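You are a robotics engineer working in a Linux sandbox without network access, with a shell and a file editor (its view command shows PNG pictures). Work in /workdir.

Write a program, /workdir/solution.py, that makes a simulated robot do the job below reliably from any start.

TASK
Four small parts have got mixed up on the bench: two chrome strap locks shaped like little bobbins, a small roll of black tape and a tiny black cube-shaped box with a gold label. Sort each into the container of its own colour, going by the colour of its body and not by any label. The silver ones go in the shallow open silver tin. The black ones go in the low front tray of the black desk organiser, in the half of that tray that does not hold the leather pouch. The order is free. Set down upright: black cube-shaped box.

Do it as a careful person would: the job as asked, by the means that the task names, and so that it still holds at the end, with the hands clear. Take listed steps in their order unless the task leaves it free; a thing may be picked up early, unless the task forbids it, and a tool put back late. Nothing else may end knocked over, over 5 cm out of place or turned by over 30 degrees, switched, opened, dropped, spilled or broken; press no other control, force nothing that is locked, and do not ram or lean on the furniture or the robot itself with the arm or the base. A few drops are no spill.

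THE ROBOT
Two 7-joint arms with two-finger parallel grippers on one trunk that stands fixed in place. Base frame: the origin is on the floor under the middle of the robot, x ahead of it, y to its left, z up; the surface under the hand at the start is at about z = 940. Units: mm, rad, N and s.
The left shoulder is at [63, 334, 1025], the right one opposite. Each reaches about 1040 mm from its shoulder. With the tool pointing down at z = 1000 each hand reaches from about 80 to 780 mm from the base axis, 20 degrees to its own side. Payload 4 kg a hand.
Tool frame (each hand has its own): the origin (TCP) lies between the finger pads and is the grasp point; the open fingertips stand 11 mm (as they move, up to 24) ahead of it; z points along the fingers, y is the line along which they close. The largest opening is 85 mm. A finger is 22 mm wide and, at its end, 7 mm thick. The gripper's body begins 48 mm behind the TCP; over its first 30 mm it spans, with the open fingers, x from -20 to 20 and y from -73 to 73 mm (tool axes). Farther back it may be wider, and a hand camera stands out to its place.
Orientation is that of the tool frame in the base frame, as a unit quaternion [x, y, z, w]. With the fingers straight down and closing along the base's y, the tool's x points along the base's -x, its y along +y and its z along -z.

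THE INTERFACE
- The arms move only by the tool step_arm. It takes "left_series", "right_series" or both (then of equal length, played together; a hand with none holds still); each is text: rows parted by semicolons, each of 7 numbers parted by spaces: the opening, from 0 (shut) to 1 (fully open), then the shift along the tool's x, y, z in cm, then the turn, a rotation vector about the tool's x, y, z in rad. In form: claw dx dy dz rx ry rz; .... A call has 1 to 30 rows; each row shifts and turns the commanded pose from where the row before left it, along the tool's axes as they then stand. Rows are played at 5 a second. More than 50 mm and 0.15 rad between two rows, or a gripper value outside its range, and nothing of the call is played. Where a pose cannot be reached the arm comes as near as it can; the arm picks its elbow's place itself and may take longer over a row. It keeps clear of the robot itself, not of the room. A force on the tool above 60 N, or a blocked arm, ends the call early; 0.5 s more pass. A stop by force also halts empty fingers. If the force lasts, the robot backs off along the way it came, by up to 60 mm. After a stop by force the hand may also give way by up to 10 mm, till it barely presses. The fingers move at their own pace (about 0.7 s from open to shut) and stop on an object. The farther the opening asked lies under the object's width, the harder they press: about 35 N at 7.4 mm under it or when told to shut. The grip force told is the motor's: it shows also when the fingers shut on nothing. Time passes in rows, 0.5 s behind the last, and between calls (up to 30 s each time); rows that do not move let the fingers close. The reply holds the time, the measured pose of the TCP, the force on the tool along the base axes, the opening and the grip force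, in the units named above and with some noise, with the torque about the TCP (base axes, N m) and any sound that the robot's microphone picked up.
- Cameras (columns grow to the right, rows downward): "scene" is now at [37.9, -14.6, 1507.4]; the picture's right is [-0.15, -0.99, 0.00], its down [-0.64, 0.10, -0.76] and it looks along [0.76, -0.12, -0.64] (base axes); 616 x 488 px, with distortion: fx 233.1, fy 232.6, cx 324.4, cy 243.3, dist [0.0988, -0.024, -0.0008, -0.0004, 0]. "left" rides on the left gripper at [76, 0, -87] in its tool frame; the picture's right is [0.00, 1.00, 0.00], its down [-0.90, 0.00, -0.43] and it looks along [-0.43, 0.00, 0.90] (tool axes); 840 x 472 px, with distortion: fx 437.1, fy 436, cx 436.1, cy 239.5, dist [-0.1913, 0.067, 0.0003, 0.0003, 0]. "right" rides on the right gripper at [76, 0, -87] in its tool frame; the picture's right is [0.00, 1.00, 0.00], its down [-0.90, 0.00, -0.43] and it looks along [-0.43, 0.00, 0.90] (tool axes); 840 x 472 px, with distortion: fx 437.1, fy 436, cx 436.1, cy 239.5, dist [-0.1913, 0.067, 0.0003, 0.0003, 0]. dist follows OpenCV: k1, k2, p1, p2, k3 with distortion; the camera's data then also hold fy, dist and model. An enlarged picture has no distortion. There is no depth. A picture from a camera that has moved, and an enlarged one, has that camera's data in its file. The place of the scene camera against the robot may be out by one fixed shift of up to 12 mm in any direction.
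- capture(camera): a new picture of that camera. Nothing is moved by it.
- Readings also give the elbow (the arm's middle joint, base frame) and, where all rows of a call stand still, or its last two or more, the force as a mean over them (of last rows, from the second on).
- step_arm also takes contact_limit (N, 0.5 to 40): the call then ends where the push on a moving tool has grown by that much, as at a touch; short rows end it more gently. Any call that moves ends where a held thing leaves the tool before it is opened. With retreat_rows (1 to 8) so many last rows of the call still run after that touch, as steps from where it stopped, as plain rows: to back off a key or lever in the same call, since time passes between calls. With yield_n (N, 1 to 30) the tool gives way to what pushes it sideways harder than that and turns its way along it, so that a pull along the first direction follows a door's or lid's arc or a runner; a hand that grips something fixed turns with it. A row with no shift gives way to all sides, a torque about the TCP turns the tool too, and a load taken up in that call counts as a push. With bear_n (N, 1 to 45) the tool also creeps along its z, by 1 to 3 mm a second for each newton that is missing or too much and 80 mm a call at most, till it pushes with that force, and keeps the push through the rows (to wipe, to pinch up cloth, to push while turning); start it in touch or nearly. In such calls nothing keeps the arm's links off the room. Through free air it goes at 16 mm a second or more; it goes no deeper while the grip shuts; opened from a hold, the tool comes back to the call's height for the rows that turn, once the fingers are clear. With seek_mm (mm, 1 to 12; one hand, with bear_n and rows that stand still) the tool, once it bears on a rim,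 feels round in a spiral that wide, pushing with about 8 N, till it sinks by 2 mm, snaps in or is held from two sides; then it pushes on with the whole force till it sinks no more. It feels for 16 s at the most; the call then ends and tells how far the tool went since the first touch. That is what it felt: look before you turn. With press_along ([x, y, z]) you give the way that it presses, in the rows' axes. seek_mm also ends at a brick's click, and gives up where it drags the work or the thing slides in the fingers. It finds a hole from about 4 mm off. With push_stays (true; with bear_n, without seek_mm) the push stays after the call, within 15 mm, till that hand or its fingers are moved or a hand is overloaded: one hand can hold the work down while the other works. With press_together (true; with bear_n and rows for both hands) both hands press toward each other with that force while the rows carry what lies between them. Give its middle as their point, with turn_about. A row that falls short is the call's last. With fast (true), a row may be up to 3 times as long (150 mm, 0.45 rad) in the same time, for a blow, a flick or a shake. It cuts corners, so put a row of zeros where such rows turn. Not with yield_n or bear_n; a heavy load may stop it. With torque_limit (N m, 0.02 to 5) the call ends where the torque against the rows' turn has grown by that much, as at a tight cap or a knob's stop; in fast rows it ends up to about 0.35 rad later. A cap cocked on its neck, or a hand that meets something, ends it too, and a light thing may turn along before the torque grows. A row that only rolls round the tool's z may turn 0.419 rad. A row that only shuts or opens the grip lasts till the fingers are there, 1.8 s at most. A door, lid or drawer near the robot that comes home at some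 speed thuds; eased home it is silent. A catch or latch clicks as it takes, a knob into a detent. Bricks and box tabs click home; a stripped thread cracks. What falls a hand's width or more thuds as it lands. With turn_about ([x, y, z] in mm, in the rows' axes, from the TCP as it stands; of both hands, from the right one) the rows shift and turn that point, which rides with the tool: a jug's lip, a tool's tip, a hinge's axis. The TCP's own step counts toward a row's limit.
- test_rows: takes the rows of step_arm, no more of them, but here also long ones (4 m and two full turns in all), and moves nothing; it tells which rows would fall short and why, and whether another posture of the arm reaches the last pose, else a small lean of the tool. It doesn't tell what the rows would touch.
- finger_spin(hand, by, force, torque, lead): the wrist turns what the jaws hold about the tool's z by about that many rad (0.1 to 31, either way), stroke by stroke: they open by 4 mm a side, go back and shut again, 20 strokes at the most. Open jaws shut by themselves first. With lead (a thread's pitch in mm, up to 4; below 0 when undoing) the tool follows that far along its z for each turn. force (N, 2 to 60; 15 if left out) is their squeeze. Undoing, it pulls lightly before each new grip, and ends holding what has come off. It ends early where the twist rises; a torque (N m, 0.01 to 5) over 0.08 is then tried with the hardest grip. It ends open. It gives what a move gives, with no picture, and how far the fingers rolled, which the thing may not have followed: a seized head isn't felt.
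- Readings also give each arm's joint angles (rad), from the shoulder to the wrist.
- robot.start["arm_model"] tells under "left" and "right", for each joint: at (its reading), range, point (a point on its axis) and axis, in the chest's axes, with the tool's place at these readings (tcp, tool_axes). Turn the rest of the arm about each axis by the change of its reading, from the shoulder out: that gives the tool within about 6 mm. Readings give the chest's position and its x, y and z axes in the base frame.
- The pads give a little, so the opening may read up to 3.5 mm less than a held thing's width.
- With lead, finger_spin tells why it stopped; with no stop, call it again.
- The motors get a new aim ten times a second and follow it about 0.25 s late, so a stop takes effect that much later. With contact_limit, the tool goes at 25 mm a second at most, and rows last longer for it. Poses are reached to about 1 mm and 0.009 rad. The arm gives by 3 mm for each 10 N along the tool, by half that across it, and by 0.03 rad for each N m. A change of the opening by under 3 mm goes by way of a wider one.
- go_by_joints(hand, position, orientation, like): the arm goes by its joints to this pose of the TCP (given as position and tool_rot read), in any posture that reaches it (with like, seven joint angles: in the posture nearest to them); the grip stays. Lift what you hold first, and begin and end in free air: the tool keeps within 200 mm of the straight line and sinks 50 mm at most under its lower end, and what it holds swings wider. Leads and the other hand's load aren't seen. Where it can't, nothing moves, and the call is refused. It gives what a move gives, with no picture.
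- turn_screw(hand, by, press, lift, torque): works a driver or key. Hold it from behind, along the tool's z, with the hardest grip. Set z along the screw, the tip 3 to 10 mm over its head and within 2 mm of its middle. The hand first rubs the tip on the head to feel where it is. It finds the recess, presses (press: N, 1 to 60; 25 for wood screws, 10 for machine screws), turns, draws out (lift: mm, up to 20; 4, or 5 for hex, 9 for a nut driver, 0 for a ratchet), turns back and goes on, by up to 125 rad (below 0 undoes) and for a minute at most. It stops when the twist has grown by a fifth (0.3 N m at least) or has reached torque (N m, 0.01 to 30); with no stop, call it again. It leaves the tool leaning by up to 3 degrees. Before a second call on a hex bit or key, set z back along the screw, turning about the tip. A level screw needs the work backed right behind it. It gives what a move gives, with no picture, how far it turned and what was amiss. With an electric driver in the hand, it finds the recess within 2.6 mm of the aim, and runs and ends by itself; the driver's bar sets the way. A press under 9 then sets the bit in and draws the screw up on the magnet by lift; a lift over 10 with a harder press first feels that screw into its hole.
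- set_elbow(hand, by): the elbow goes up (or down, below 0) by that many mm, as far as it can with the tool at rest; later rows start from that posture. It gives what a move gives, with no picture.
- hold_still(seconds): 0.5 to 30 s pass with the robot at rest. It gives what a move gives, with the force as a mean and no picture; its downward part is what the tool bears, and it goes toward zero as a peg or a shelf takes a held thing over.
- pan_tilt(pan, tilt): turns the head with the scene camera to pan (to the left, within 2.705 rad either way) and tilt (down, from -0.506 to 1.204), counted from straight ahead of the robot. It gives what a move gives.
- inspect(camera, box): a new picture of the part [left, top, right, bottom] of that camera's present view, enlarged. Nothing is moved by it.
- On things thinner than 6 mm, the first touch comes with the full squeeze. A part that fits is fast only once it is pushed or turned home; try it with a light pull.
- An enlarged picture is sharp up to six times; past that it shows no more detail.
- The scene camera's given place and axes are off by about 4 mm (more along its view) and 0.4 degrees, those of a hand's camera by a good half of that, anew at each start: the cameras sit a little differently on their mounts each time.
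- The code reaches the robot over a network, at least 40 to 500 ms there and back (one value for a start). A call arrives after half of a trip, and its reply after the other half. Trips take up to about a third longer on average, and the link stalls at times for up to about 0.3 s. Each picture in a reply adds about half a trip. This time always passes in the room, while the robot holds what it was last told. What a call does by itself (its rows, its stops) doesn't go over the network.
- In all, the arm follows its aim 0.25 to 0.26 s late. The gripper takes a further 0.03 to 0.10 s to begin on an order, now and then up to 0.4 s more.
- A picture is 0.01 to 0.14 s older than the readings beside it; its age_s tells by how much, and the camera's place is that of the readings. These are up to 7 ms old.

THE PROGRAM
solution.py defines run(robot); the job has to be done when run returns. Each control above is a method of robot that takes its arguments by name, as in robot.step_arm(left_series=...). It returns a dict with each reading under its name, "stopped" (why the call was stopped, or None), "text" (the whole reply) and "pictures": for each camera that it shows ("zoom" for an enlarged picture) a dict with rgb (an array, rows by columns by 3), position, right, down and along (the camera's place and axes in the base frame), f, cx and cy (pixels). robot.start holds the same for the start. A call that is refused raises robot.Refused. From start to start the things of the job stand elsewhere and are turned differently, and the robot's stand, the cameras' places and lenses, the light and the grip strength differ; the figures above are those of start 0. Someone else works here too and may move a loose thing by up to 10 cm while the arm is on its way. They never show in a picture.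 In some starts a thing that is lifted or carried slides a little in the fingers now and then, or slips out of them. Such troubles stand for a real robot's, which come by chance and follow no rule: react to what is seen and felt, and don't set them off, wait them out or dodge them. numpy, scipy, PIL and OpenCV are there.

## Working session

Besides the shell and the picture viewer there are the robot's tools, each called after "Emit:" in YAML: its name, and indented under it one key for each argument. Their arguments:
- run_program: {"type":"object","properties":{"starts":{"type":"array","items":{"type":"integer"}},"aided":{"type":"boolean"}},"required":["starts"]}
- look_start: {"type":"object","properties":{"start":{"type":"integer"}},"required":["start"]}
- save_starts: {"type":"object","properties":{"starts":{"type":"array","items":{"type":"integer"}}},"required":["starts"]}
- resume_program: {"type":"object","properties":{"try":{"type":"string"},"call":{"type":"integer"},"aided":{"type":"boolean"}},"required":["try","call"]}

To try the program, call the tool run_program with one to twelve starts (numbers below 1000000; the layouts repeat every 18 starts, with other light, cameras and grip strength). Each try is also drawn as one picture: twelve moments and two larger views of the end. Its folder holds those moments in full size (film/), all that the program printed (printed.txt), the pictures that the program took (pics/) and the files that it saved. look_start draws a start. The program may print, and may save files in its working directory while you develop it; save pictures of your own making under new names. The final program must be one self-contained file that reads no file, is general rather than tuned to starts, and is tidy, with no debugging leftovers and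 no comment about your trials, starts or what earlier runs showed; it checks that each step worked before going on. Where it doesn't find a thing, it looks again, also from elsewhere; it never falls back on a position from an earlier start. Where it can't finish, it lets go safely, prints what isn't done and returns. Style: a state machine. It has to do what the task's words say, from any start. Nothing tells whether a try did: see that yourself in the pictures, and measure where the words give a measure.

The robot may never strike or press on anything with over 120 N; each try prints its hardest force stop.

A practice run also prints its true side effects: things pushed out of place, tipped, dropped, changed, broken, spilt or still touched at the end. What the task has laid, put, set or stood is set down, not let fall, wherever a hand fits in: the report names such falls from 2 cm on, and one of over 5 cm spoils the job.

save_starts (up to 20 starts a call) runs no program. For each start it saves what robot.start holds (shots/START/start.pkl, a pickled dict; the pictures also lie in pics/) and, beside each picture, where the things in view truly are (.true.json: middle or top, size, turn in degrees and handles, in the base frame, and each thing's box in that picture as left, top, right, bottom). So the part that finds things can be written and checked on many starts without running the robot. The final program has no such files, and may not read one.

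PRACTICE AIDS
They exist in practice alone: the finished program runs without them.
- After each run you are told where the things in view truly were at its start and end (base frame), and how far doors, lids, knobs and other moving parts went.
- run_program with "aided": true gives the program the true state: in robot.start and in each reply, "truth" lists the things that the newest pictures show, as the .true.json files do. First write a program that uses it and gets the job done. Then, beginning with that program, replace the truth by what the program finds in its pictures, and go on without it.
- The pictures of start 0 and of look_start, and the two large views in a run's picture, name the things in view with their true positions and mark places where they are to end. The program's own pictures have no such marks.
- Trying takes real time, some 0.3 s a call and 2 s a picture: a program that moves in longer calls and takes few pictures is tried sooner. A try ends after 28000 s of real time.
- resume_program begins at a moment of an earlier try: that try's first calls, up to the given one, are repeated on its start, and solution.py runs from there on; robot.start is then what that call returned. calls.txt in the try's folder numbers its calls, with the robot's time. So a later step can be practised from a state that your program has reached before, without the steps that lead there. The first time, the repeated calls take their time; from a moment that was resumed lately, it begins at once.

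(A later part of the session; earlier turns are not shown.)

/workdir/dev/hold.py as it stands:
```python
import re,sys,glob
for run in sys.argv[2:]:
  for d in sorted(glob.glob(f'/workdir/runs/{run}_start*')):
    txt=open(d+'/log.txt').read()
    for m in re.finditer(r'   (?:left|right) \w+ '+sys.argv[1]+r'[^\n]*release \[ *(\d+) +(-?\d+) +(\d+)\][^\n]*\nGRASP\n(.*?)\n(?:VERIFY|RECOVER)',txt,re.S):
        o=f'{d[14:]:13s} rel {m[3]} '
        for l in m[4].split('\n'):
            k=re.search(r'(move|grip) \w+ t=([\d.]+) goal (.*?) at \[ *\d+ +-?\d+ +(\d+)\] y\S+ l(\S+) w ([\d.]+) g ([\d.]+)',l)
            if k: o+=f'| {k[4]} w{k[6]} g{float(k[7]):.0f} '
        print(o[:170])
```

Emit:
run_program:
  starts: [125,120,126,127,128,129,130,131]

```text
start 125: the program ran to its end; ended at 180 s after 79 calls; force stops 0; side effects: none; picture: runs/027_start125/film.png
truly, at the start (base frame, mm): chrome strap lock middle [547.0, -207.0, 952.0], turned 13.0 degrees; pick tin middle [652.0, -50.0, 950.0], turned -26.0 degrees; chrome strap lock middle [333.0, -340.0, 952.0], turned -168.0 degrees; roll of black tape middle [343.0, -202.0, 949.0], turned -48.0 degrees; organiser front tray top [766.0, 260.0, 944.0], turned 0.0 degrees; black shim box middle [470.0, -220.0, 959.0], turned 0.0 degrees; first string fine tuner middle [431.0, 131.0, 1011.0], turned to -0.0 degrees (shut -900.0, open 900.0); second string fine tuner middle [420.0, 132.0, 1010.0], turned to -0.0 degrees (shut -900.0, open 900.0); third string fine tuner middle [410.0, 134.0, 1010.0], turned to -0.0 degrees (shut -900.0, open 900.0); guitar tone knob middle [519.0, 118.0, 1004.0], turned to 300.0 degrees (shut 0.0, open 300.0); tremolo arm middle [506.0, 172.0,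 1040.0], turned to 0.1 degrees (shut 0.0, open -100.0); fourth string fine tuner middle [399.0, 135.0, 1010.0], turned to -0.0 degrees (shut -900.0, open 900.0); fifth string fine tuner middle [389.0, 136.0, 1010.0], turned to -0.0 degrees (shut -900.0, open 900.0); sixth string fine tuner middle [378.0, 137.0, 1010.0], turned to -0.0 degrees (shut -900.0, open 900.0); guitar volume knob middle [485.0, 164.0, 1009.0], turned to 0.0 degrees (shut 0.0, open 300.0); seventh string fine tuner middle [368.0, 138.0, 1011.0], turned to -0.0 degrees (shut -900.0, open 900.0)
truly, at the end (base frame, mm): chrome strap lock middle [637.0, -48.0, 956.0], turned -2.0 degrees; pick tin middle [652.0, -50.0, 950.0], turned -26.0 degrees; chrome strap lock middle [667.0, -57.0, 956.0], turned -167.0 degrees; roll of black tape middle [766.0, 305.0, 957.0], turned -46.0 degrees; organiser front tray top [766.0, 260.0, 944.0], turned 0.0 degrees; black shim box middle [769.0, 246.0, 967.0], turned -1.0 degrees; electric guitar middle [427.0, 546.0, 1024.0], turned -4.0 degrees; high e string middle [453.0, 491.0, 1055.0], slid to -0.0 (shut 0.0, open 3.0); high b string middle [444.0, 492.0, 1055.0], slid to -0.0 (shut 0.0, open 3.0); tremolo arm middle [506.0, 172.0, 1040.0], turned to 0.1 degrees (shut 0.0, open -100.0); third string middle [436.0, 493.0, 1055.0], slid to -0.0 (shut 0.0, open 3.0); fourth string middle [427.0, 493.0, 1055.0], slid to -0.0 (shut 0.0, open 3.0); fifth string middle [418.0, 494.0, 1055.0], slid to -0.0 (shut 0.0, open 3.0); low e string middle [410.0, 494.0, 1055.0], slid to -0.0 (shut 0.0, open 3.0); pickup switch middle [513.0, 192.0, 1014.0], turned to 30.0 degrees (shut -30.0, open 30.0); low b string middle [401.0, 495.0, 1055.0], slid to -0.0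 (shut 0.0, open 3.0)
truly, parts that move: first string fine tuner turns from -900 (shut) to 900 (open) degrees: -0 at the start, -0 to -0 on the way, -0 at the end; second string fine tuner turns from -900 (shut) to 900 (open) degrees: -0 at the start, -0 to -0 on the way, -0 at the end; third string fine tuner turns from -900 (shut) to 900 (open) degrees: -0 at the start, -0 to -0 on the way, -0 at the end; guitar tone knob turns from 0 (shut) to 300 (open) degrees: 300 at the start, 300 to 300 on the way, 300 at the end; tremolo arm turns from 0 (shut) to -100 (open) degrees: 0.1 at the start, 0.1 to 0.1 on the way, 0.1 at the end; fourth string fine tuner turns from -900 (shut) to 900 (open) degrees: -0 at the start, -0 to -0 on the way, -0 at the end; fifth string fine tuner turns from -900 (shut) to 900 (open) degrees: -0 at the start, -0 to -0 on the way, -0 at the end; sixth string fine tuner turns from -900 (shut) to 900 (open) degrees: -0 at the start, -0 to -0 on the way, -0 at the end
All four parts are in their containers.

start 120: the program ran to its end; ended at 142 s after 78 calls; force stops 0; side effects: none; picture: runs/027_start120/film.png
truly, at the start (base frame, mm): chrome strap lock middle [302.0, -96.0, 952.0], turned 20.0 degrees; pick tin middle [699.0, -64.0, 950.0], turned 11.0 degrees; chrome strap lock middle [366.0, -86.0, 952.0], turned 25.0 degrees; roll of black tape middle [300.0, -181.0, 949.0], turned -89.0 degrees; black shim box middle [520.0, -220.0, 959.0], turned 0.0 degrees; seventh string fine tuner middle [418.0, 138.0, 1011.0], turned to -0.0 degrees (shut -900.0, open 900.0); sixth string fine tuner middle [428.0, 137.0, 1010.0], turned to -0.0 degrees (shut -900.0, open 900.0); fifth string fine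 tuner middle [439.0, 136.0, 1010.0], turned to -0.0 degrees (shut -900.0, open 900.0); fourth string fine tuner middle [449.0, 135.0, 1010.0], turned to -0.0 degrees (shut -900.0, open 900.0); third string fine tuner middle [460.0, 134.0, 1010.0], turned to -0.0 degrees (shut -900.0, open 900.0); floating bridge middle [451.0, 157.0, 1002.0], turned to 0.0 degrees (shut 0.0, open 11.0); second string fine tuner middle [470.0, 132.0, 1010.0], turned to -0.0 degrees (shut -900.0, open 900.0); first string fine tuner middle [481.0, 131.0, 1011.0], turned to -0.0 degrees (shut -900.0, open 900.0); strap button middle [443.0, 58.0, 966.0], turned to -0.0 degrees (shut 0.0, open 360.0); pale green cloth middle [342.0, 41.0, 949.0], its own corners [[354.0, 79.0, 945.0], [390.0, 48.0, 965.0], [334.0, -10.0, 943.0], [290.0, 36.0, 946.0]], 98% lying open; guitar volume knob middle [535.0, 164.0, 1009.0], turned to 0.0 degrees (shut 0.0, open 300.0)
truly, at the end (base frame, mm): chrome strap lock middle [684.0, -71.0, 956.0], turned 45.0 degrees; pick tin middle [699.0, -64.0, 950.0], turned 11.0 degrees; chrome strap lock middle [718.0, -62.0, 956.0], turned 25.0 degrees; roll of black tape middle [816.0, 301.0, 957.0], turned -89.0 degrees; organiser front tray top [816.0, 260.0, 944.0], turned 0.0 degrees; black shim box middle [816.0, 243.0, 967.0], turned 0.0 degrees; electric guitar middle [477.0, 546.0, 1024.0], turned -4.0 degrees; high b string middle [494.0, 492.0, 1055.0], slid to -0.0 (shut 0.0, open 3.0); high e string middle [503.0, 491.0, 1055.0], slid to -0.0 (shut 0.0, open 3.0); third string middle [486.0, 493.0, 1055.0], slid to -0.0 (shut 0.0, open 3.0); fourth string middle [477.0, 493.0, 1055.0], slid to -0.0 (shut 0.0, open 3.0); fifth string middle [468.0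, 494.0, 1055.0], slid to -0.0 (shut 0.0, open 3.0); low e string middle [460.0, 494.0, 1055.0], slid to -0.0 (shut 0.0, open 3.0); low b string middle [451.0, 495.0, 1055.0], slid to -0.0 (shut 0.0, open 3.0); tremolo arm middle [556.0, 172.0, 1040.0], turned to 0.1 degrees (shut 0.0, open -100.0); guitar volume knob middle [535.0, 164.0, 1009.0], turned to 0.0 degrees (shut 0.0, open 300.0)
truly, parts that move: seventh string fine tuner turns from -900 (shut) to 900 (open) degrees: -0 at the start, -0 to -0 on the way, -0 at the end; sixth string fine tuner turns from -900 (shut) to 900 (open) degrees: -0 at the start, -0 to -0 on the way, -0 at the end; fifth string fine tuner turns from -900 (shut) to 900 (open) degrees: -0 at the start, -0 to -0 on the way, -0 at the end; fourth string fine tuner turns from -900 (shut) to 900 (open) degrees: -0 at the start, -0 to -0 on the way, -0 at the end; third string fine tuner turns from -900 (shut) to 900 (open) degrees: -0 at the start, -0 to -0 on the way, -0 at the end; floating bridge turns from 0 (shut) to 11 (open) degrees: 0 at the start, 0 to 0 on the way, 0 at the end; second string fine tuner turns from -900 (shut) to 900 (open) degrees: -0 at the start, -0 to -0 on the way, -0 at the end; first string fine tuner turns from -900 (shut) to 900 (open) degrees: -0 at the start, -0 to -0 on the way, -0 at the end
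All four parts are in their containers.

start 126: the program ran to its end; ended at 149 s after 79 calls; force stops 0; side effects: none; picture: runs/027_start126/film.png
truly, at the start (base frame, mm): chrome strap lock middle [302.0, -126.0, 952.0], turned -149.0 degrees; pick tin middle [558.0, -22.0, 950.0], turned -1.0 degrees; chrome strap lock middle [427.0, -81.0, 952.0], turned 67.0 degrees; roll of black tape middle [317.0, -263.0, 949.0], turned 43.0 degrees; organiser front tray top [766.0, 260.0, 944.0], turned 0.0 degrees; black shim box middle [470.0, -220.0, 959.0], turned 0.0 degrees; seventh string fine tuner middle [368.0, 138.0, 1011.0], turned to -0.0 degrees (shut -900.0, open 900.0); sixth string fine tuner middle [378.0, 137.0, 1010.0], turned to -0.0 degrees (shut -900.0, open 900.0); fifth string fine tuner middle [389.0, 136.0, 1010.0], turned to -0.0 degrees (shut -900.0, open 900.0); fourth string fine tuner middle [399.0, 135.0, 1010.0], turned to -0.0 degrees (shut -900.0, open 900.0); third string fine tuner middle [410.0, 134.0, 1010.0], turned to -0.0 degrees (shut -900.0, open 900.0); second string fine tuner middle [420.0, 132.0, 1010.0], turned to -0.0 degrees (shut -900.0, open 900.0); first string fine tuner middle [431.0, 131.0, 1011.0], turned to -0.0 degrees (shut -900.0, open 900.0); floating bridge middle [401.0, 157.0, 1002.0], turned to 0.0 degrees (shut 0.0, open 11.0); black shim box lid middle [470.0, -220.0, 981.0], turned 0.0 degrees; strap button middle [393.0, 58.0, 966.0], turned to -0.0 degrees (shut 0.0, open 360.0)
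truly, at the end (base frame, mm): chrome strap lock middle [573.0, -24.0, 956.0], turned -148.0 degrees; pick tin middle [558.0, -22.0, 950.0], turned -1.0 degrees; chrome strap lock middle [540.0, -24.0, 956.0], turned 51.0 degrees; roll of black tape middle [766.0, 298.0, 957.0], turned 42.0 degrees; organiser front tray top [766.0, 260.0, 944.0], turned 0.0 degrees; black shim box middle [768.0, 240.0, 967.0], turned -1.0 degrees; high e string middle [453.0, 491.0, 1055.0], slid to -0.0 (shut 0.0, open 3.0); high b string middle [444.0, 492.0, 1055.0], slid to -0.0 (shut 0.0, open 3.0); electric guitar middle [427.0, 546.0, 1024.0], turned -4.0 degrees; third string middle [436.0, 493.0, 1055.0], slid to -0.0 (shut 0.0, open 3.0); fourth string middle [427.0, 493.0, 1055.0], slid to -0.0 (shut 0.0, open 3.0); fifth string middle [418.0, 494.0, 1055.0], slid to -0.0 (shut 0.0, open 3.0); tremolo arm middle [506.0, 172.0, 1040.0], turned to 0.1 degrees (shut 0.0, open -100.0); low e string middle [410.0, 494.0, 1055.0], slid to -0.0 (shut 0.0, open 3.0); low b string middle [401.0, 495.0, 1055.0], slid to -0.0 (shut 0.0, open 3.0); pickup switch middle [513.0, 192.0, 1014.0], turned to 30.0 degrees (shut -30.0, open 30.0)
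truly, parts that move: seventh string fine tuner turns from -900 (shut) to 900 (open) degrees: -0 at the start, -0 to -0 on the way, -0 at the end; sixth string fine tuner turns from -900 (shut) to 900 (open) degrees: -0 at the start, -0 to -0 on the way, -0 at the end; fifth string fine tuner turns from -900 (shut) to 900 (open) degrees: -0 at the start, -0 to -0 on the way, -0 at the end; fourth string fine tuner turns from -900 (shut) to 900 (open) degrees: -0 at the start, -0 to -0 on the way, -0 at the end; third string fine tuner turns from -900 (shut) to 900 (open) degrees: -0 at the start, -0 to -0 on the way, -0 at the end; second string fine tuner turns from -900 (shut) to 900 (open) degrees: -0 at the start, -0 to -0 on the way, -0 at the end; first string fine tuner turns from -900 (shut) to 900 (open) degrees: -0 at the start, -0 to -0 on the way, -0 at the end; floating bridge turns from 0 (shut) to 11 (open) degrees: 0 at the start, 0 to 0 on the way, 0 at the end
All four parts are in their containers.

start 127: the program ran to its end; ended at 170 s after 79 calls; force stops 0; side effects: none; picture: runs/027_start127/film.png
truly, at the start (base frame, mm): chrome strap lock middle [261.0, -125.0, 952.0], turned -92.0 degrees; pick tin middle [521.0, -92.0, 950.0], turned 169.0 degrees; chrome strap lock middle [190.0, -331.0, 952.0], turned 22.0 degrees; roll of black tape middle [332.0, -137.0, 949.0], turned 100.0 degrees; organiser front tray top [716.0, 210.0, 944.0], turned 0.0 degrees; black shim box middle [420.0, -270.0, 959.0], turned 0.0 degrees; first string fine tuner middle [381.0, 81.0, 1011.0], turned to -0.0 degrees (shut -900.0, open 900.0); second string fine tuner middle [370.0, 82.0, 1010.0], turned to -0.0 degrees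 (shut -900.0, open 900.0); third string fine tuner middle [360.0, 84.0, 1010.0], turned to -0.0 degrees (shut -900.0, open 900.0); fourth string fine tuner middle [349.0, 85.0, 1010.0], turned to -0.0 degrees (shut -900.0, open 900.0); fifth string fine tuner middle [339.0, 86.0, 1010.0], turned to -0.0 degrees (shut -900.0, open 900.0); sixth string fine tuner middle [328.0, 87.0, 1010.0], turned to -0.0 degrees (shut -900.0, open 900.0); tremolo arm middle [456.0, 122.0, 1040.0], turned to 0.1 degrees (shut 0.0, open -100.0); seventh string fine tuner middle [318.0, 88.0, 1011.0], turned to -0.0 degrees (shut -900.0, open 900.0); floating bridge middle [351.0, 107.0, 1002.0], turned to 0.0 degrees (shut 0.0, open 11.0); guitar volume knob middle [435.0, 114.0, 1009.0], turned to 0.0 degrees (shut 0.0, open 300.0)
truly, at the end (base frame, mm): chrome strap lock middle [504.0, -87.0, 956.0], turned -91.0 degrees; pick tin middle [521.0, -92.0, 950.0], turned 169.0 degrees; chrome strap lock middle [538.0, -95.0, 956.0], turned 22.0 degrees; roll of black tape middle [717.0, 251.0, 957.0], turned 99.0 degrees; organiser front tray top [716.0, 210.0, 944.0], turned 0.0 degrees; black shim box middle [720.0, 191.0, 967.0], turned 0.0 degrees; high e string middle [403.0, 441.0, 1055.0], slid to -0.0 (shut 0.0, open 3.0); high b string middle [394.0, 442.0, 1055.0], slid to -0.0 (shut 0.0, open 3.0); third string middle [386.0, 443.0, 1055.0], slid to -0.0 (shut 0.0, open 3.0); fourth string middle [377.0, 443.0, 1055.0], slid to -0.0 (shut 0.0, open 3.0); fifth string middle [368.0, 444.0, 1055.0], slid to -0.0 (shut 0.0, open 3.0); low e string middle [360.0, 444.0, 1055.0], slid to -0.0 (shut 0.0, open 3.0); low b string middle [351.0, 445.0, 1055.0], slid to -0.0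 (shut 0.0, open 3.0); electric guitar middle [377.0, 496.0, 1024.0], turned -4.0 degrees; tremolo arm middle [456.0, 122.0, 1040.0], turned to 0.1 degrees (shut 0.0, open -100.0); pickup switch middle [463.0, 142.0, 1014.0], turned to 30.0 degrees (shut -30.0, open 30.0)
truly, parts that move: first string fine tuner turns from -900 (shut) to 900 (open) degrees: -0 at the start, -0 to -0 on the way, -0 at the end; second string fine tuner turns from -900 (shut) to 900 (open) degrees: -0 at the start, -0 to -0 on the way, -0 at the end; third string fine tuner turns from -900 (shut) to 900 (open) degrees: -0 at the start, -0 to -0 on the way, -0 at the end; fourth string fine tuner turns from -900 (shut) to 900 (open) degrees: -0 at the start, -0 to -0 on the way, -0 at the end; fifth string fine tuner turns from -900 (shut) to 900 (open) degrees: -0 at the start, -0 to -0 on the way, -0 at the end; sixth string fine tuner turns from -900 (shut) to 900 (open) degrees: -0 at the start, -0 to -0 on the way, -0 at the end; tremolo arm turns from 0 (shut) to -100 (open) degrees: 0.1 at the start, 0.1 to 0.1 on the way, 0.1 at the end; seventh string fine tuner turns from -900 (shut) to 900 (open) degrees: -0 at the start, -0 to -0 on the way, -0 at the end
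All four parts are in their containers.

start 128: the program ran to its end; ended at 160 s after 83 calls; force stops 0; side effects: none; picture: runs/027_start128/film.png
truly, at the start (base frame, mm): chrome strap lock middle [344.0, -217.0, 952.0], turned 41.0 degrees; pick tin middle [711.0, -129.0, 950.0], turned -175.0 degrees; chrome strap lock middle [336.0, -294.0, 952.0], turned -134.0 degrees; roll of black tape middle [274.0, -268.0, 949.0], turned 111.0 degrees; organiser front tray top [766.0, 210.0, 944.0], turned 0.0 degrees; black shim box middle [470.0, -270.0, 959.0], turned 0.0 degrees; tremolo arm middle [506.0, 122.0, 1040.0], turned to 0.1 degrees (shut 0.0, open -100.0); first string fine tuner middle [431.0, 81.0, 1011.0], turned to -0.0 degrees (shut -900.0, open 900.0); second string fine tuner middle [420.0, 82.0, 1010.0], turned to -0.0 degrees (shut -900.0, open 900.0); third string fine tuner middle [410.0, 84.0, 1010.0], turned to -0.0 degrees (shut -900.0, open 900.0); fourth string fine tuner middle [399.0, 85.0, 1010.0], turned to -0.0 degrees (shut -900.0, open 900.0); guitar tone knob middle [519.0, 68.0, 1004.0], turned to 300.0 degrees (shut 0.0, open 300.0); guitar volume knob middle [485.0, 114.0, 1009.0], turned to 0.0 degrees (shut 0.0, open 300.0); fifth string fine tuner middle [389.0, 86.0, 1010.0], turned to -0.0 degrees (shut -900.0, open 900.0); sixth string fine tuner middle [378.0, 87.0, 1010.0], turned to -0.0 degrees (shut -900.0, open 900.0); seventh string fine tuner middle [368.0, 88.0, 1011.0], turned to -0.0 degrees (shut -900.0, open 900.0)
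truly, at the end (base frame, mm): chrome strap lock middle [695.0, -129.0, 956.0], turned 42.0 degrees; pick tin middle [711.0, -129.0, 950.0], turned -175.0 degrees; chrome strap lock middle [727.0, -125.0, 956.0], turned -74.0 degrees; roll of black tape middle [766.0, 249.0, 957.0], turned 111.0 degrees; organiser front tray top [766.0, 210.0, 944.0], turned 0.0 degrees; black shim box middle [765.0, 191.0, 967.0], turned -1.0 degrees; high e string middle [453.0, 441.0, 1055.0], slid to -0.0 (shut 0.0, open 3.0); high b string middle [444.0, 442.0, 1055.0], slid to -0.0 (shut 0.0, open 3.0); third string middle [436.0, 443.0, 1055.0], slid to -0.0 (shut 0.0, open 3.0); fourth string middle [427.0, 443.0, 1055.0], slid to -0.0 (shut 0.0, open 3.0); fifth string middle [418.0, 444.0, 1055.0], slid to -0.0 (shut 0.0, open 3.0); low e string middle [410.0, 444.0, 1055.0], slid to -0.0 (shut 0.0, open 3.0); low b string middle [401.0, 445.0, 1055.0], slid to -0.0 (shut 0.0, open 3.0); electric guitar middle [427.0, 496.0, 1024.0], turned -4.0 degrees; tremolo arm middle [506.0, 122.0, 1040.0], turned to 0.1 degrees (shut 0.0, open -100.0); rubber work mat middle [444.0, 341.0, 941.0], turned 0.0 degrees
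truly, parts that move: tremolo arm turns from 0 (shut) to -100 (open) degrees: 0.1 at the start, 0.1 to 0.1 on the way, 0.1 at the end; first string fine tuner turns from -900 (shut) to 900 (open) degrees: -0 at the start, -0 to -0 on the way, -0 at the end; second string fine tuner turns from -900 (shut) to 900 (open) degrees: -0 at the start, -0 to -0 on the way, -0 at the end; third string fine tuner turns from -900 (shut) to 900 (open) degrees: -0 at the start, -0 to -0 on the way, -0 at the end; fourth string fine tuner turns from -900 (shut) to 900 (open) degrees: -0 at the start, -0 to -0 on the way, -0 at the end; guitar tone knob turns from 0 (shut) to 300 (open) degrees: 300 at the start, 300 to 300 on the way, 300 at the end; guitar volume knob turns from 0 (shut) to 300 (open) degrees: 0 at the start, 0 to 0 on the way, 0 at the end; fifth string fine tuner turns from -900 (shut) to 900 (open) degrees: -0 at the start, -0 to -0 on the way, -0 at the end
All four parts are in their containers.

start 129: the program ran to its end; ended at 151 s after 79 calls; force stops 0; side effects: none; picture: runs/027_start129/film.png
truly, at the start (base frame, mm): chrome strap lock middle [540.0, -88.0, 952.0], turned 22.0 degrees; pick tin middle [643.0, -93.0, 950.0], turned -10.0 degrees; chrome strap lock middle [299.0, -390.0, 952.0], turned 159.0 degrees; roll of black tape middle [377.0, -339.0, 949.0], turned -17.0 degrees; organiser front tray top [766.0, 210.0, 944.0], turned 0.0 degrees; black shim box middle [470.0, -270.0, 959.0], turned 0.0 degrees; tremolo arm middle [506.0, 122.0, 1040.0], turned to 0.1 degrees (shut 0.0, open -100.0); first string fine tuner middle [431.0, 81.0, 1011.0], turned to -0.0 degrees (shut -900.0, open 900.0);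 second string fine tuner middle [420.0, 82.0, 1010.0], turned to -0.0 degrees (shut -900.0, open 900.0); third string fine tuner middle [410.0, 84.0, 1010.0], turned to -0.0 degrees (shut -900.0, open 900.0); fourth string fine tuner middle [399.0, 85.0, 1010.0], turned to -0.0 degrees (shut -900.0, open 900.0); guitar volume knob middle [485.0, 114.0, 1009.0], turned to 0.0 degrees (shut 0.0, open 300.0); guitar tone knob middle [519.0, 68.0, 1004.0], turned to 300.0 degrees (shut 0.0, open 300.0); fifth string fine tuner middle [389.0, 86.0, 1010.0], turned to -0.0 degrees (shut -900.0, open 900.0); sixth string fine tuner middle [378.0, 87.0, 1010.0], turned to -0.0 degrees (shut -900.0, open 900.0); floating bridge middle [401.0, 107.0, 1002.0], turned to 0.0 degrees (shut 0.0, open 11.0)
truly, at the end (base frame, mm): chrome strap lock middle [659.0, -100.0, 956.0], turned 53.0 degrees; pick tin middle [643.0, -93.0, 950.0], turned -10.0 degrees; chrome strap lock middle [627.0, -95.0, 956.0], turned 175.0 degrees; roll of black tape middle [769.0, 248.0, 957.0], turned 12.0 degrees; organiser front tray top [766.0, 210.0, 944.0], turned 0.0 degrees; black shim box middle [767.0, 190.0, 967.0], turned 0.0 degrees; high e string middle [453.0, 441.0, 1055.0], slid to -0.0 (shut 0.0, open 3.0); high b string middle [444.0, 442.0, 1055.0], slid to -0.0 (shut 0.0, open 3.0); third string middle [436.0, 443.0, 1055.0], slid to -0.0 (shut 0.0, open 3.0); fourth string middle [427.0, 443.0, 1055.0], slid to -0.0 (shut 0.0, open 3.0); fifth string middle [418.0, 444.0, 1055.0], slid to -0.0 (shut 0.0, open 3.0); low e string middle [410.0, 444.0, 1055.0], slid to -0.0 (shut 0.0, open 3.0); low b string middle [401.0, 445.0, 1055.0], slid to -0.0 (shut 0.0, open 3.0);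 electric guitar middle [427.0, 496.0, 1024.0], turned -4.0 degrees; tremolo arm middle [506.0, 122.0, 1040.0], turned to 0.1 degrees (shut 0.0, open -100.0); pickup switch middle [513.0, 142.0, 1014.0], turned to 30.0 degrees (shut -30.0, open 30.0)
truly, parts that move: tremolo arm turns from 0 (shut) to -100 (open) degrees: 0.1 at the start, 0.1 to 0.1 on the way, 0.1 at the end; first string fine tuner turns from -900 (shut) to 900 (open) degrees: -0 at the start, -0 to -0 on the way, -0 at the end; second string fine tuner turns from -900 (shut) to 900 (open) degrees: -0 at the start, -0 to -0 on the way, -0 at the end; third string fine tuner turns from -900 (shut) to 900 (open) degrees: -0 at the start, -0 to -0 on the way, -0 at the end; fourth string fine tuner turns from -900 (shut) to 900 (open) degrees: -0 at the start, -0 to -0 on the way, -0 at the end; guitar volume knob turns from 0 (shut) to 300 (open) degrees: 0 at the start, 0 to 0 on the way, 0 at the end; guitar tone knob turns from 0 (shut) to 300 (open) degrees: 300 at the start, 300 to 300 on the way, 300 at the end; fifth string fine tuner turns from -900 (shut) to 900 (open) degrees: -0 at the start, -0 to -0 on the way, -0 at the end
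All four parts are in their containers.

start 130: the program ran to its end; ended at 166 s after 92 calls; force stops 0; side effects: none; picture: runs/027_start130/film.png
truly, at the start (base frame, mm): chrome strap lock middle [327.0, -174.0, 952.0], turned -146.0 degrees; pick tin middle [644.0, -96.0, 950.0], turned -28.0 degrees; chrome strap lock middle [353.0, -263.0, 952.0], turned -78.0 degrees; roll of black tape middle [255.0, -118.0, 949.0], turned 37.0 degrees; organiser front tray top [716.0, 210.0, 944.0], turned 0.0 degrees; black shim box middle [420.0, -270.0, 959.0], turned 0.0 degrees; first string fine tuner middle [381.0, 81.0, 1011.0], turned to -0.0 degrees (shut -900.0, open 900.0); second string fine tuner middle [370.0, 82.0, 1010.0], turned to -0.0 degrees (shut -900.0, open 900.0); third string fine tuner middle [360.0, 84.0, 1010.0], turned to -0.0 degrees (shut -900.0, open 900.0); fourth string fine tuner middle [349.0, 85.0, 1010.0], turned to -0.0 degrees (shut -900.0, open 900.0); tremolo arm middle [456.0, 122.0, 1040.0], turned to 0.1 degrees (shut 0.0, open -100.0); fifth string fine tuner middle [339.0, 86.0, 1010.0], turned to -0.0 degrees (shut -900.0, open 900.0); sixth string fine tuner middle [328.0, 87.0, 1010.0], turned to -0.0 degrees (shut -900.0, open 900.0); seventh string fine tuner middle [318.0, 88.0, 1011.0], turned to -0.0 degrees (shut -900.0, open 900.0); floating bridge middle [351.0, 107.0, 1002.0], turned to 0.0 degrees (shut 0.0, open 11.0); guitar volume knob middle [435.0, 114.0, 1009.0], turned to 0.0 degrees (shut 0.0, open 300.0)
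truly, at the end (base frame, mm): chrome strap lock middle [659.0, -106.0, 956.0], turned -146.0 degrees; pick tin middle [644.0, -96.0, 950.0], turned -28.0 degrees; chrome strap lock middle [633.0, -92.0, 956.0], turned -80.0 degrees; roll of black tape middle [715.0, 249.0, 957.0], turned 41.0 degrees; organiser front tray top [716.0, 210.0, 944.0], turned 0.0 degrees; black shim box middle [718.0, 191.0, 967.0], turned -1.0 degrees; high e string middle [403.0, 441.0, 1055.0], slid to -0.0 (shut 0.0, open 3.0); high b string middle [394.0, 442.0, 1055.0], slid to -0.0 (shut 0.0, open 3.0); third string middle [386.0, 443.0, 1055.0], slid to -0.0 (shut 0.0, open 3.0); fourth string middle [377.0, 443.0, 1055.0], slid to -0.0 (shut 0.0, open 3.0); fifth string middle [368.0, 444.0, 1055.0], slid to -0.0 (shut 0.0, open 3.0); low e string middle [360.0, 444.0, 1055.0], slid to -0.0 (shut 0.0, open 3.0); low b string middle [351.0, 445.0, 1055.0], slid to -0.0 (shut 0.0, open 3.0); electric guitar middle [377.0, 496.0, 1024.0], turned -4.0 degrees; tremolo arm middle [456.0, 122.0, 1040.0], turned to 0.1 degrees (shut 0.0, open -100.0); yellow polishing cloth middle [574.0, 380.0, 952.0], its own corners [[538.0, 528.0, 946.0], [539.0, 231.0, 945.0], [595.0, 256.0, 961.0], [623.0, 534.0, 946.0]], 80% lying open
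truly, parts that move: first string fine tuner turns from -900 (shut) to 900 (open) degrees: -0 at the start, -0 to -0 on the way, -0 at the end; second string fine tuner turns from -900 (shut) to 900 (open) degrees: -0 at the start, -0 to -0 on the way, -0 at the end; third string fine tuner turns from -900 (shut) to 900 (open) degrees: -0 at the start, -0 to -0 on the way, -0 at the end; fourth string fine tuner turns from -900 (shut) to 900 (open) degrees: -0 at the start, -0 to -0 on the way, -0 at the end; tremolo arm turns from 0 (shut) to -100 (open) degrees: 0.1 at the start, 0.1 to 0.1 on the way, 0.1 at the end; fifth string fine tuner turns from -900 (shut) to 900 (open) degrees: -0 at the start, -0 to -0 on the way, -0 at the end; sixth string fine tuner turns from -900 (shut) to 900 (open) degrees: -0 at the start, -0 to -0 on the way, -0 at the end; seventh string fine tuner turns from -900 (shut) to 900 (open) degrees: -0 at the start, -0 to -0 on the way, -0 at the end
The strap lock is not where it was seen.
All four parts are in their containers.

start 131: the program ran to its end; ended at 160 s after 92 calls; force stops 0; side effects: none; picture: runs/027_start131/film.png
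truly, at the start (base frame, mm): chrome strap lock middle [495.0, -188.0, 952.0], turned -95.0 degrees; pick tin middle [655.0, -64.0, 950.0], turned -1.0 degrees; chrome strap lock middle [337.0, -290.0, 952.0], turned 140.0 degrees; roll of black tape middle [232.0, -307.0, 949.0], turned 30.0 degrees; organiser front tray top [716.0, 260.0, 944.0], turned 0.0 degrees; black shim box middle [420.0, -220.0, 959.0], turned 0.0 degrees; guitar tone knob middle [469.0, 118.0, 1004.0], turned to 300.0 degrees (shut 0.0, open 300.0); tremolo arm middle [456.0, 172.0, 1040.0], turned to 0.1 degrees (shut 0.0, open -100.0); first string fine tuner middle [381.0, 131.0, 1011.0], turned to -0.0 degrees (shut -900.0, open 900.0); second string fine tuner middle [370.0, 132.0, 1010.0], turned to -0.0 degrees (shut -900.0, open 900.0); guitar volume knob middle [435.0, 164.0, 1009.0], turned to 0.0 degrees (shut 0.0, open 300.0); third string fine tuner middle [360.0, 134.0, 1010.0], turned to -0.0 degrees (shut -900.0, open 900.0); black shim box lid middle [420.0, -220.0, 981.0], turned 0.0 degrees; fourth string fine tuner middle [349.0, 135.0, 1010.0], turned to -0.0 degrees (shut -900.0, open 900.0); pickup switch middle [463.0, 192.0, 1014.0], turned to 30.0 degrees (shut -30.0, open 30.0); scrap of clear film middle [503.0, 86.0, 945.0], turned 20.0 degrees
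truly, at the end (base frame, mm): chrome strap lock middle [639.0, -67.0, 956.0], turned -92.0 degrees; pick tin middle [655.0, -64.0, 950.0], turned -1.0 degrees; chrome strap lock middle [672.0, -66.0, 956.0], turned 173.0 degrees; roll of black tape middle [718.0, 300.0, 957.0], turned 62.0 degrees; organiser front tray top [716.0, 260.0, 944.0], turned 0.0 degrees; black shim box middle [715.0, 242.0, 967.0], turned 0.0 degrees; tremolo arm middle [456.0, 172.0, 1040.0], turned to 0.1 degrees (shut 0.0, open -100.0); high e string middle [403.0, 491.0, 1055.0], slid to -0.0 (shut 0.0, open 3.0); high b string middle [394.0, 492.0, 1055.0], slid to -0.0 (shut 0.0, open 3.0); third string middle [386.0, 493.0, 1055.0], slid to -0.0 (shut 0.0, open 3.0); fourth string middle [377.0, 493.0, 1055.0], slid to -0.0 (shut 0.0, open 3.0); electric guitar middle [377.0, 546.0, 1024.0], turned -4.0 degrees; fifth string middle [368.0, 494.0, 1055.0], slid to -0.0 (shut 0.0, open 3.0); low e string middle [360.0, 494.0, 1055.0], slid to -0.0 (shut 0.0, open 3.0); low b string middle [351.0, 495.0, 1055.0], slid to -0.0 (shut 0.0, open 3.0); guitar volume knob middle [435.0, 164.0, 1009.0], turned to 0.0 degrees (shut 0.0, open 300.0)
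truly, parts that move: guitar tone knob turns from 0 (shut) to 300 (open) degrees: 300 at the start, 300 to 300 on the way, 300 at the end; tremolo arm turns from 0 (shut) to -100 (open) degrees: 0.1 at the start, 0.1 to 0.1 on the way, 0.1 at the end; first string fine tuner turns from -900 (shut) to 900 (open) degrees: -0 at the start, -0 to -0 on the way, -0 at the end; second string fine tuner turns from -900 (shut) to 900 (open) degrees: -0 at the start, -0 to -0 on the way, -0 at the end; guitar volume knob turns from 0 (shut) to 300 (open) degrees: 0 at the start, 0 to 0 on the way, 0 at the end; third string fine tuner turns from -900 (shut) to 900 (open) degrees: -0 at the start, -0 to -0 on the way, -0 at the end; fourth string fine tuner turns from -900 (shut) to 900 (open) degrees: -0 at the start, -0 to -0 on the way, -0 at the end; pickup switch turns from -30 (shut) to 30 (open) degrees: 30 at the start, 30 to 30 on the way, 30 at the end
Setback in APPROACH: the left arm fell short
All four parts are in their containers.
```

```bash
cd /workdir; ls; ls dev src; cat dev/mk.sh; wc -l src/*.py; python3 dev/hold.py "roll of tape" 027 2>&1 | tail -40
```

```text
dev
pics
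runs
shots
solution.py
src
start0
tab.py
dev:
arm0.py
brief.sh
cal.py
cal2.py
cam.py
chk.py
chk2.py
comp.py
cr.py
crop.py
crops.py
data.py
drop.py
ds.py
ev.py
ev2.py
ev3.py
evall.sh
evn.py
evs.py
evt.py
exp1.py
exp2.py
exp3.py
exp4.py
hold.py
lab.py
lib0.py
ly.py
ly2.py
ly3.py
ly4.py
ly5.py
m1.py
mk.sh
pl.py
pl2.py
plan_all.py
proto.py
rc.py
rc2.py
rc3.py
see.py
stress.py
sub.py
tb.py
tc.py
tinev.py
tp.py
tr.py
trace.py

src:
a_head.py
b_see.py
c_arm.py
d_plan.py
e_job.py
#!/bin/bash
cd /workdir; cat src/*.py "$@" > solution.py; python3 -c "import ast;ast.parse(open('solution.py').read())" && wc -l solution.py
  119 src/a_head.py
  406 src/b_see.py
  172 src/c_arm.py
  271 src/d_plan.py
  342 src/e_job.py
 1310 total
027_start120  rel 973 | 966 w76.1 g0 | 966 w49.9 g23 | 1024 w49.9 g23 | 1029 w49.9 g23 | 987 w49.9 g24 | 974 w49.9 g24 | 974 w58.9 g0 | 1029 w58.9 g0 
027_start125  rel 973 | 965 w76.5 g0 | 966 w49.5 g23 | 1024 w49.5 g23 | 1027 w49.3 g23 | 987 w49.3 g22 | 978 w49.3 g23 | 978 w58.4 g0 | 1030 w58.4 g0 
027_start126  rel 973 | 965 w76.5 g0 | 965 w49.5 g36 | 1023 w49.5 g35 | 1030 w49.5 g35 | 988 w49.5 g36 | 973 w49.5 g36 | 973 w58.5 g0 | 1029 w58.5 g0 
027_start127  rel 973 | 964 w76.5 g0 | 965 w76.5 g0 | 965 w49.5 g37 | 1022 w49.5 g37 | 1029 w49.2 g36 | 987 w49.2 g36 | 977 w49.2 g36 | 977 w58.7 g0 | 1028 w58.7 g0 
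027_start128  rel 973 | 963 w76.5 g0 | 965 w76.5 g0 | 965 w50.0 g40 | 1023 w50.0 g41 | 1030 w50.0 g40 | 985 w50.0 g41 | 974 w50.0 g41 | 974 w59.2 g0 | 1029 w59.2 g0 
027_start129  rel 973 | 965 w76.3 g0 | 965 w49.9 g23 | 1023 w49.9 g23 | 1029 w49.9 g23 | 987 w49.9 g23 | 974 w49.9 g23 | 974 w59.6 g0 | 1030 w59.6 g0 
027_start130  rel 973 | 966 w76.3 g0 | 966 w76.3 g0 | 966 w50.2 g21 | 1024 w50.2 g21 | 1028 w49.8 g21 | 986 w49.8 g21 | 974 w49.8 g21 | 974 w58.3 g0 | 1030 w58.3 g0 
027_start131  rel 973 | 965 w76.3 g0 | 966 w49.5 g44 | 1022 w49.5 g44 | 1028 w49.0 g44 | 986 w49.0 g45 | 983 w49.0 g44 | 982 w58.2 g0 | 1030 w58.2 g0 
```

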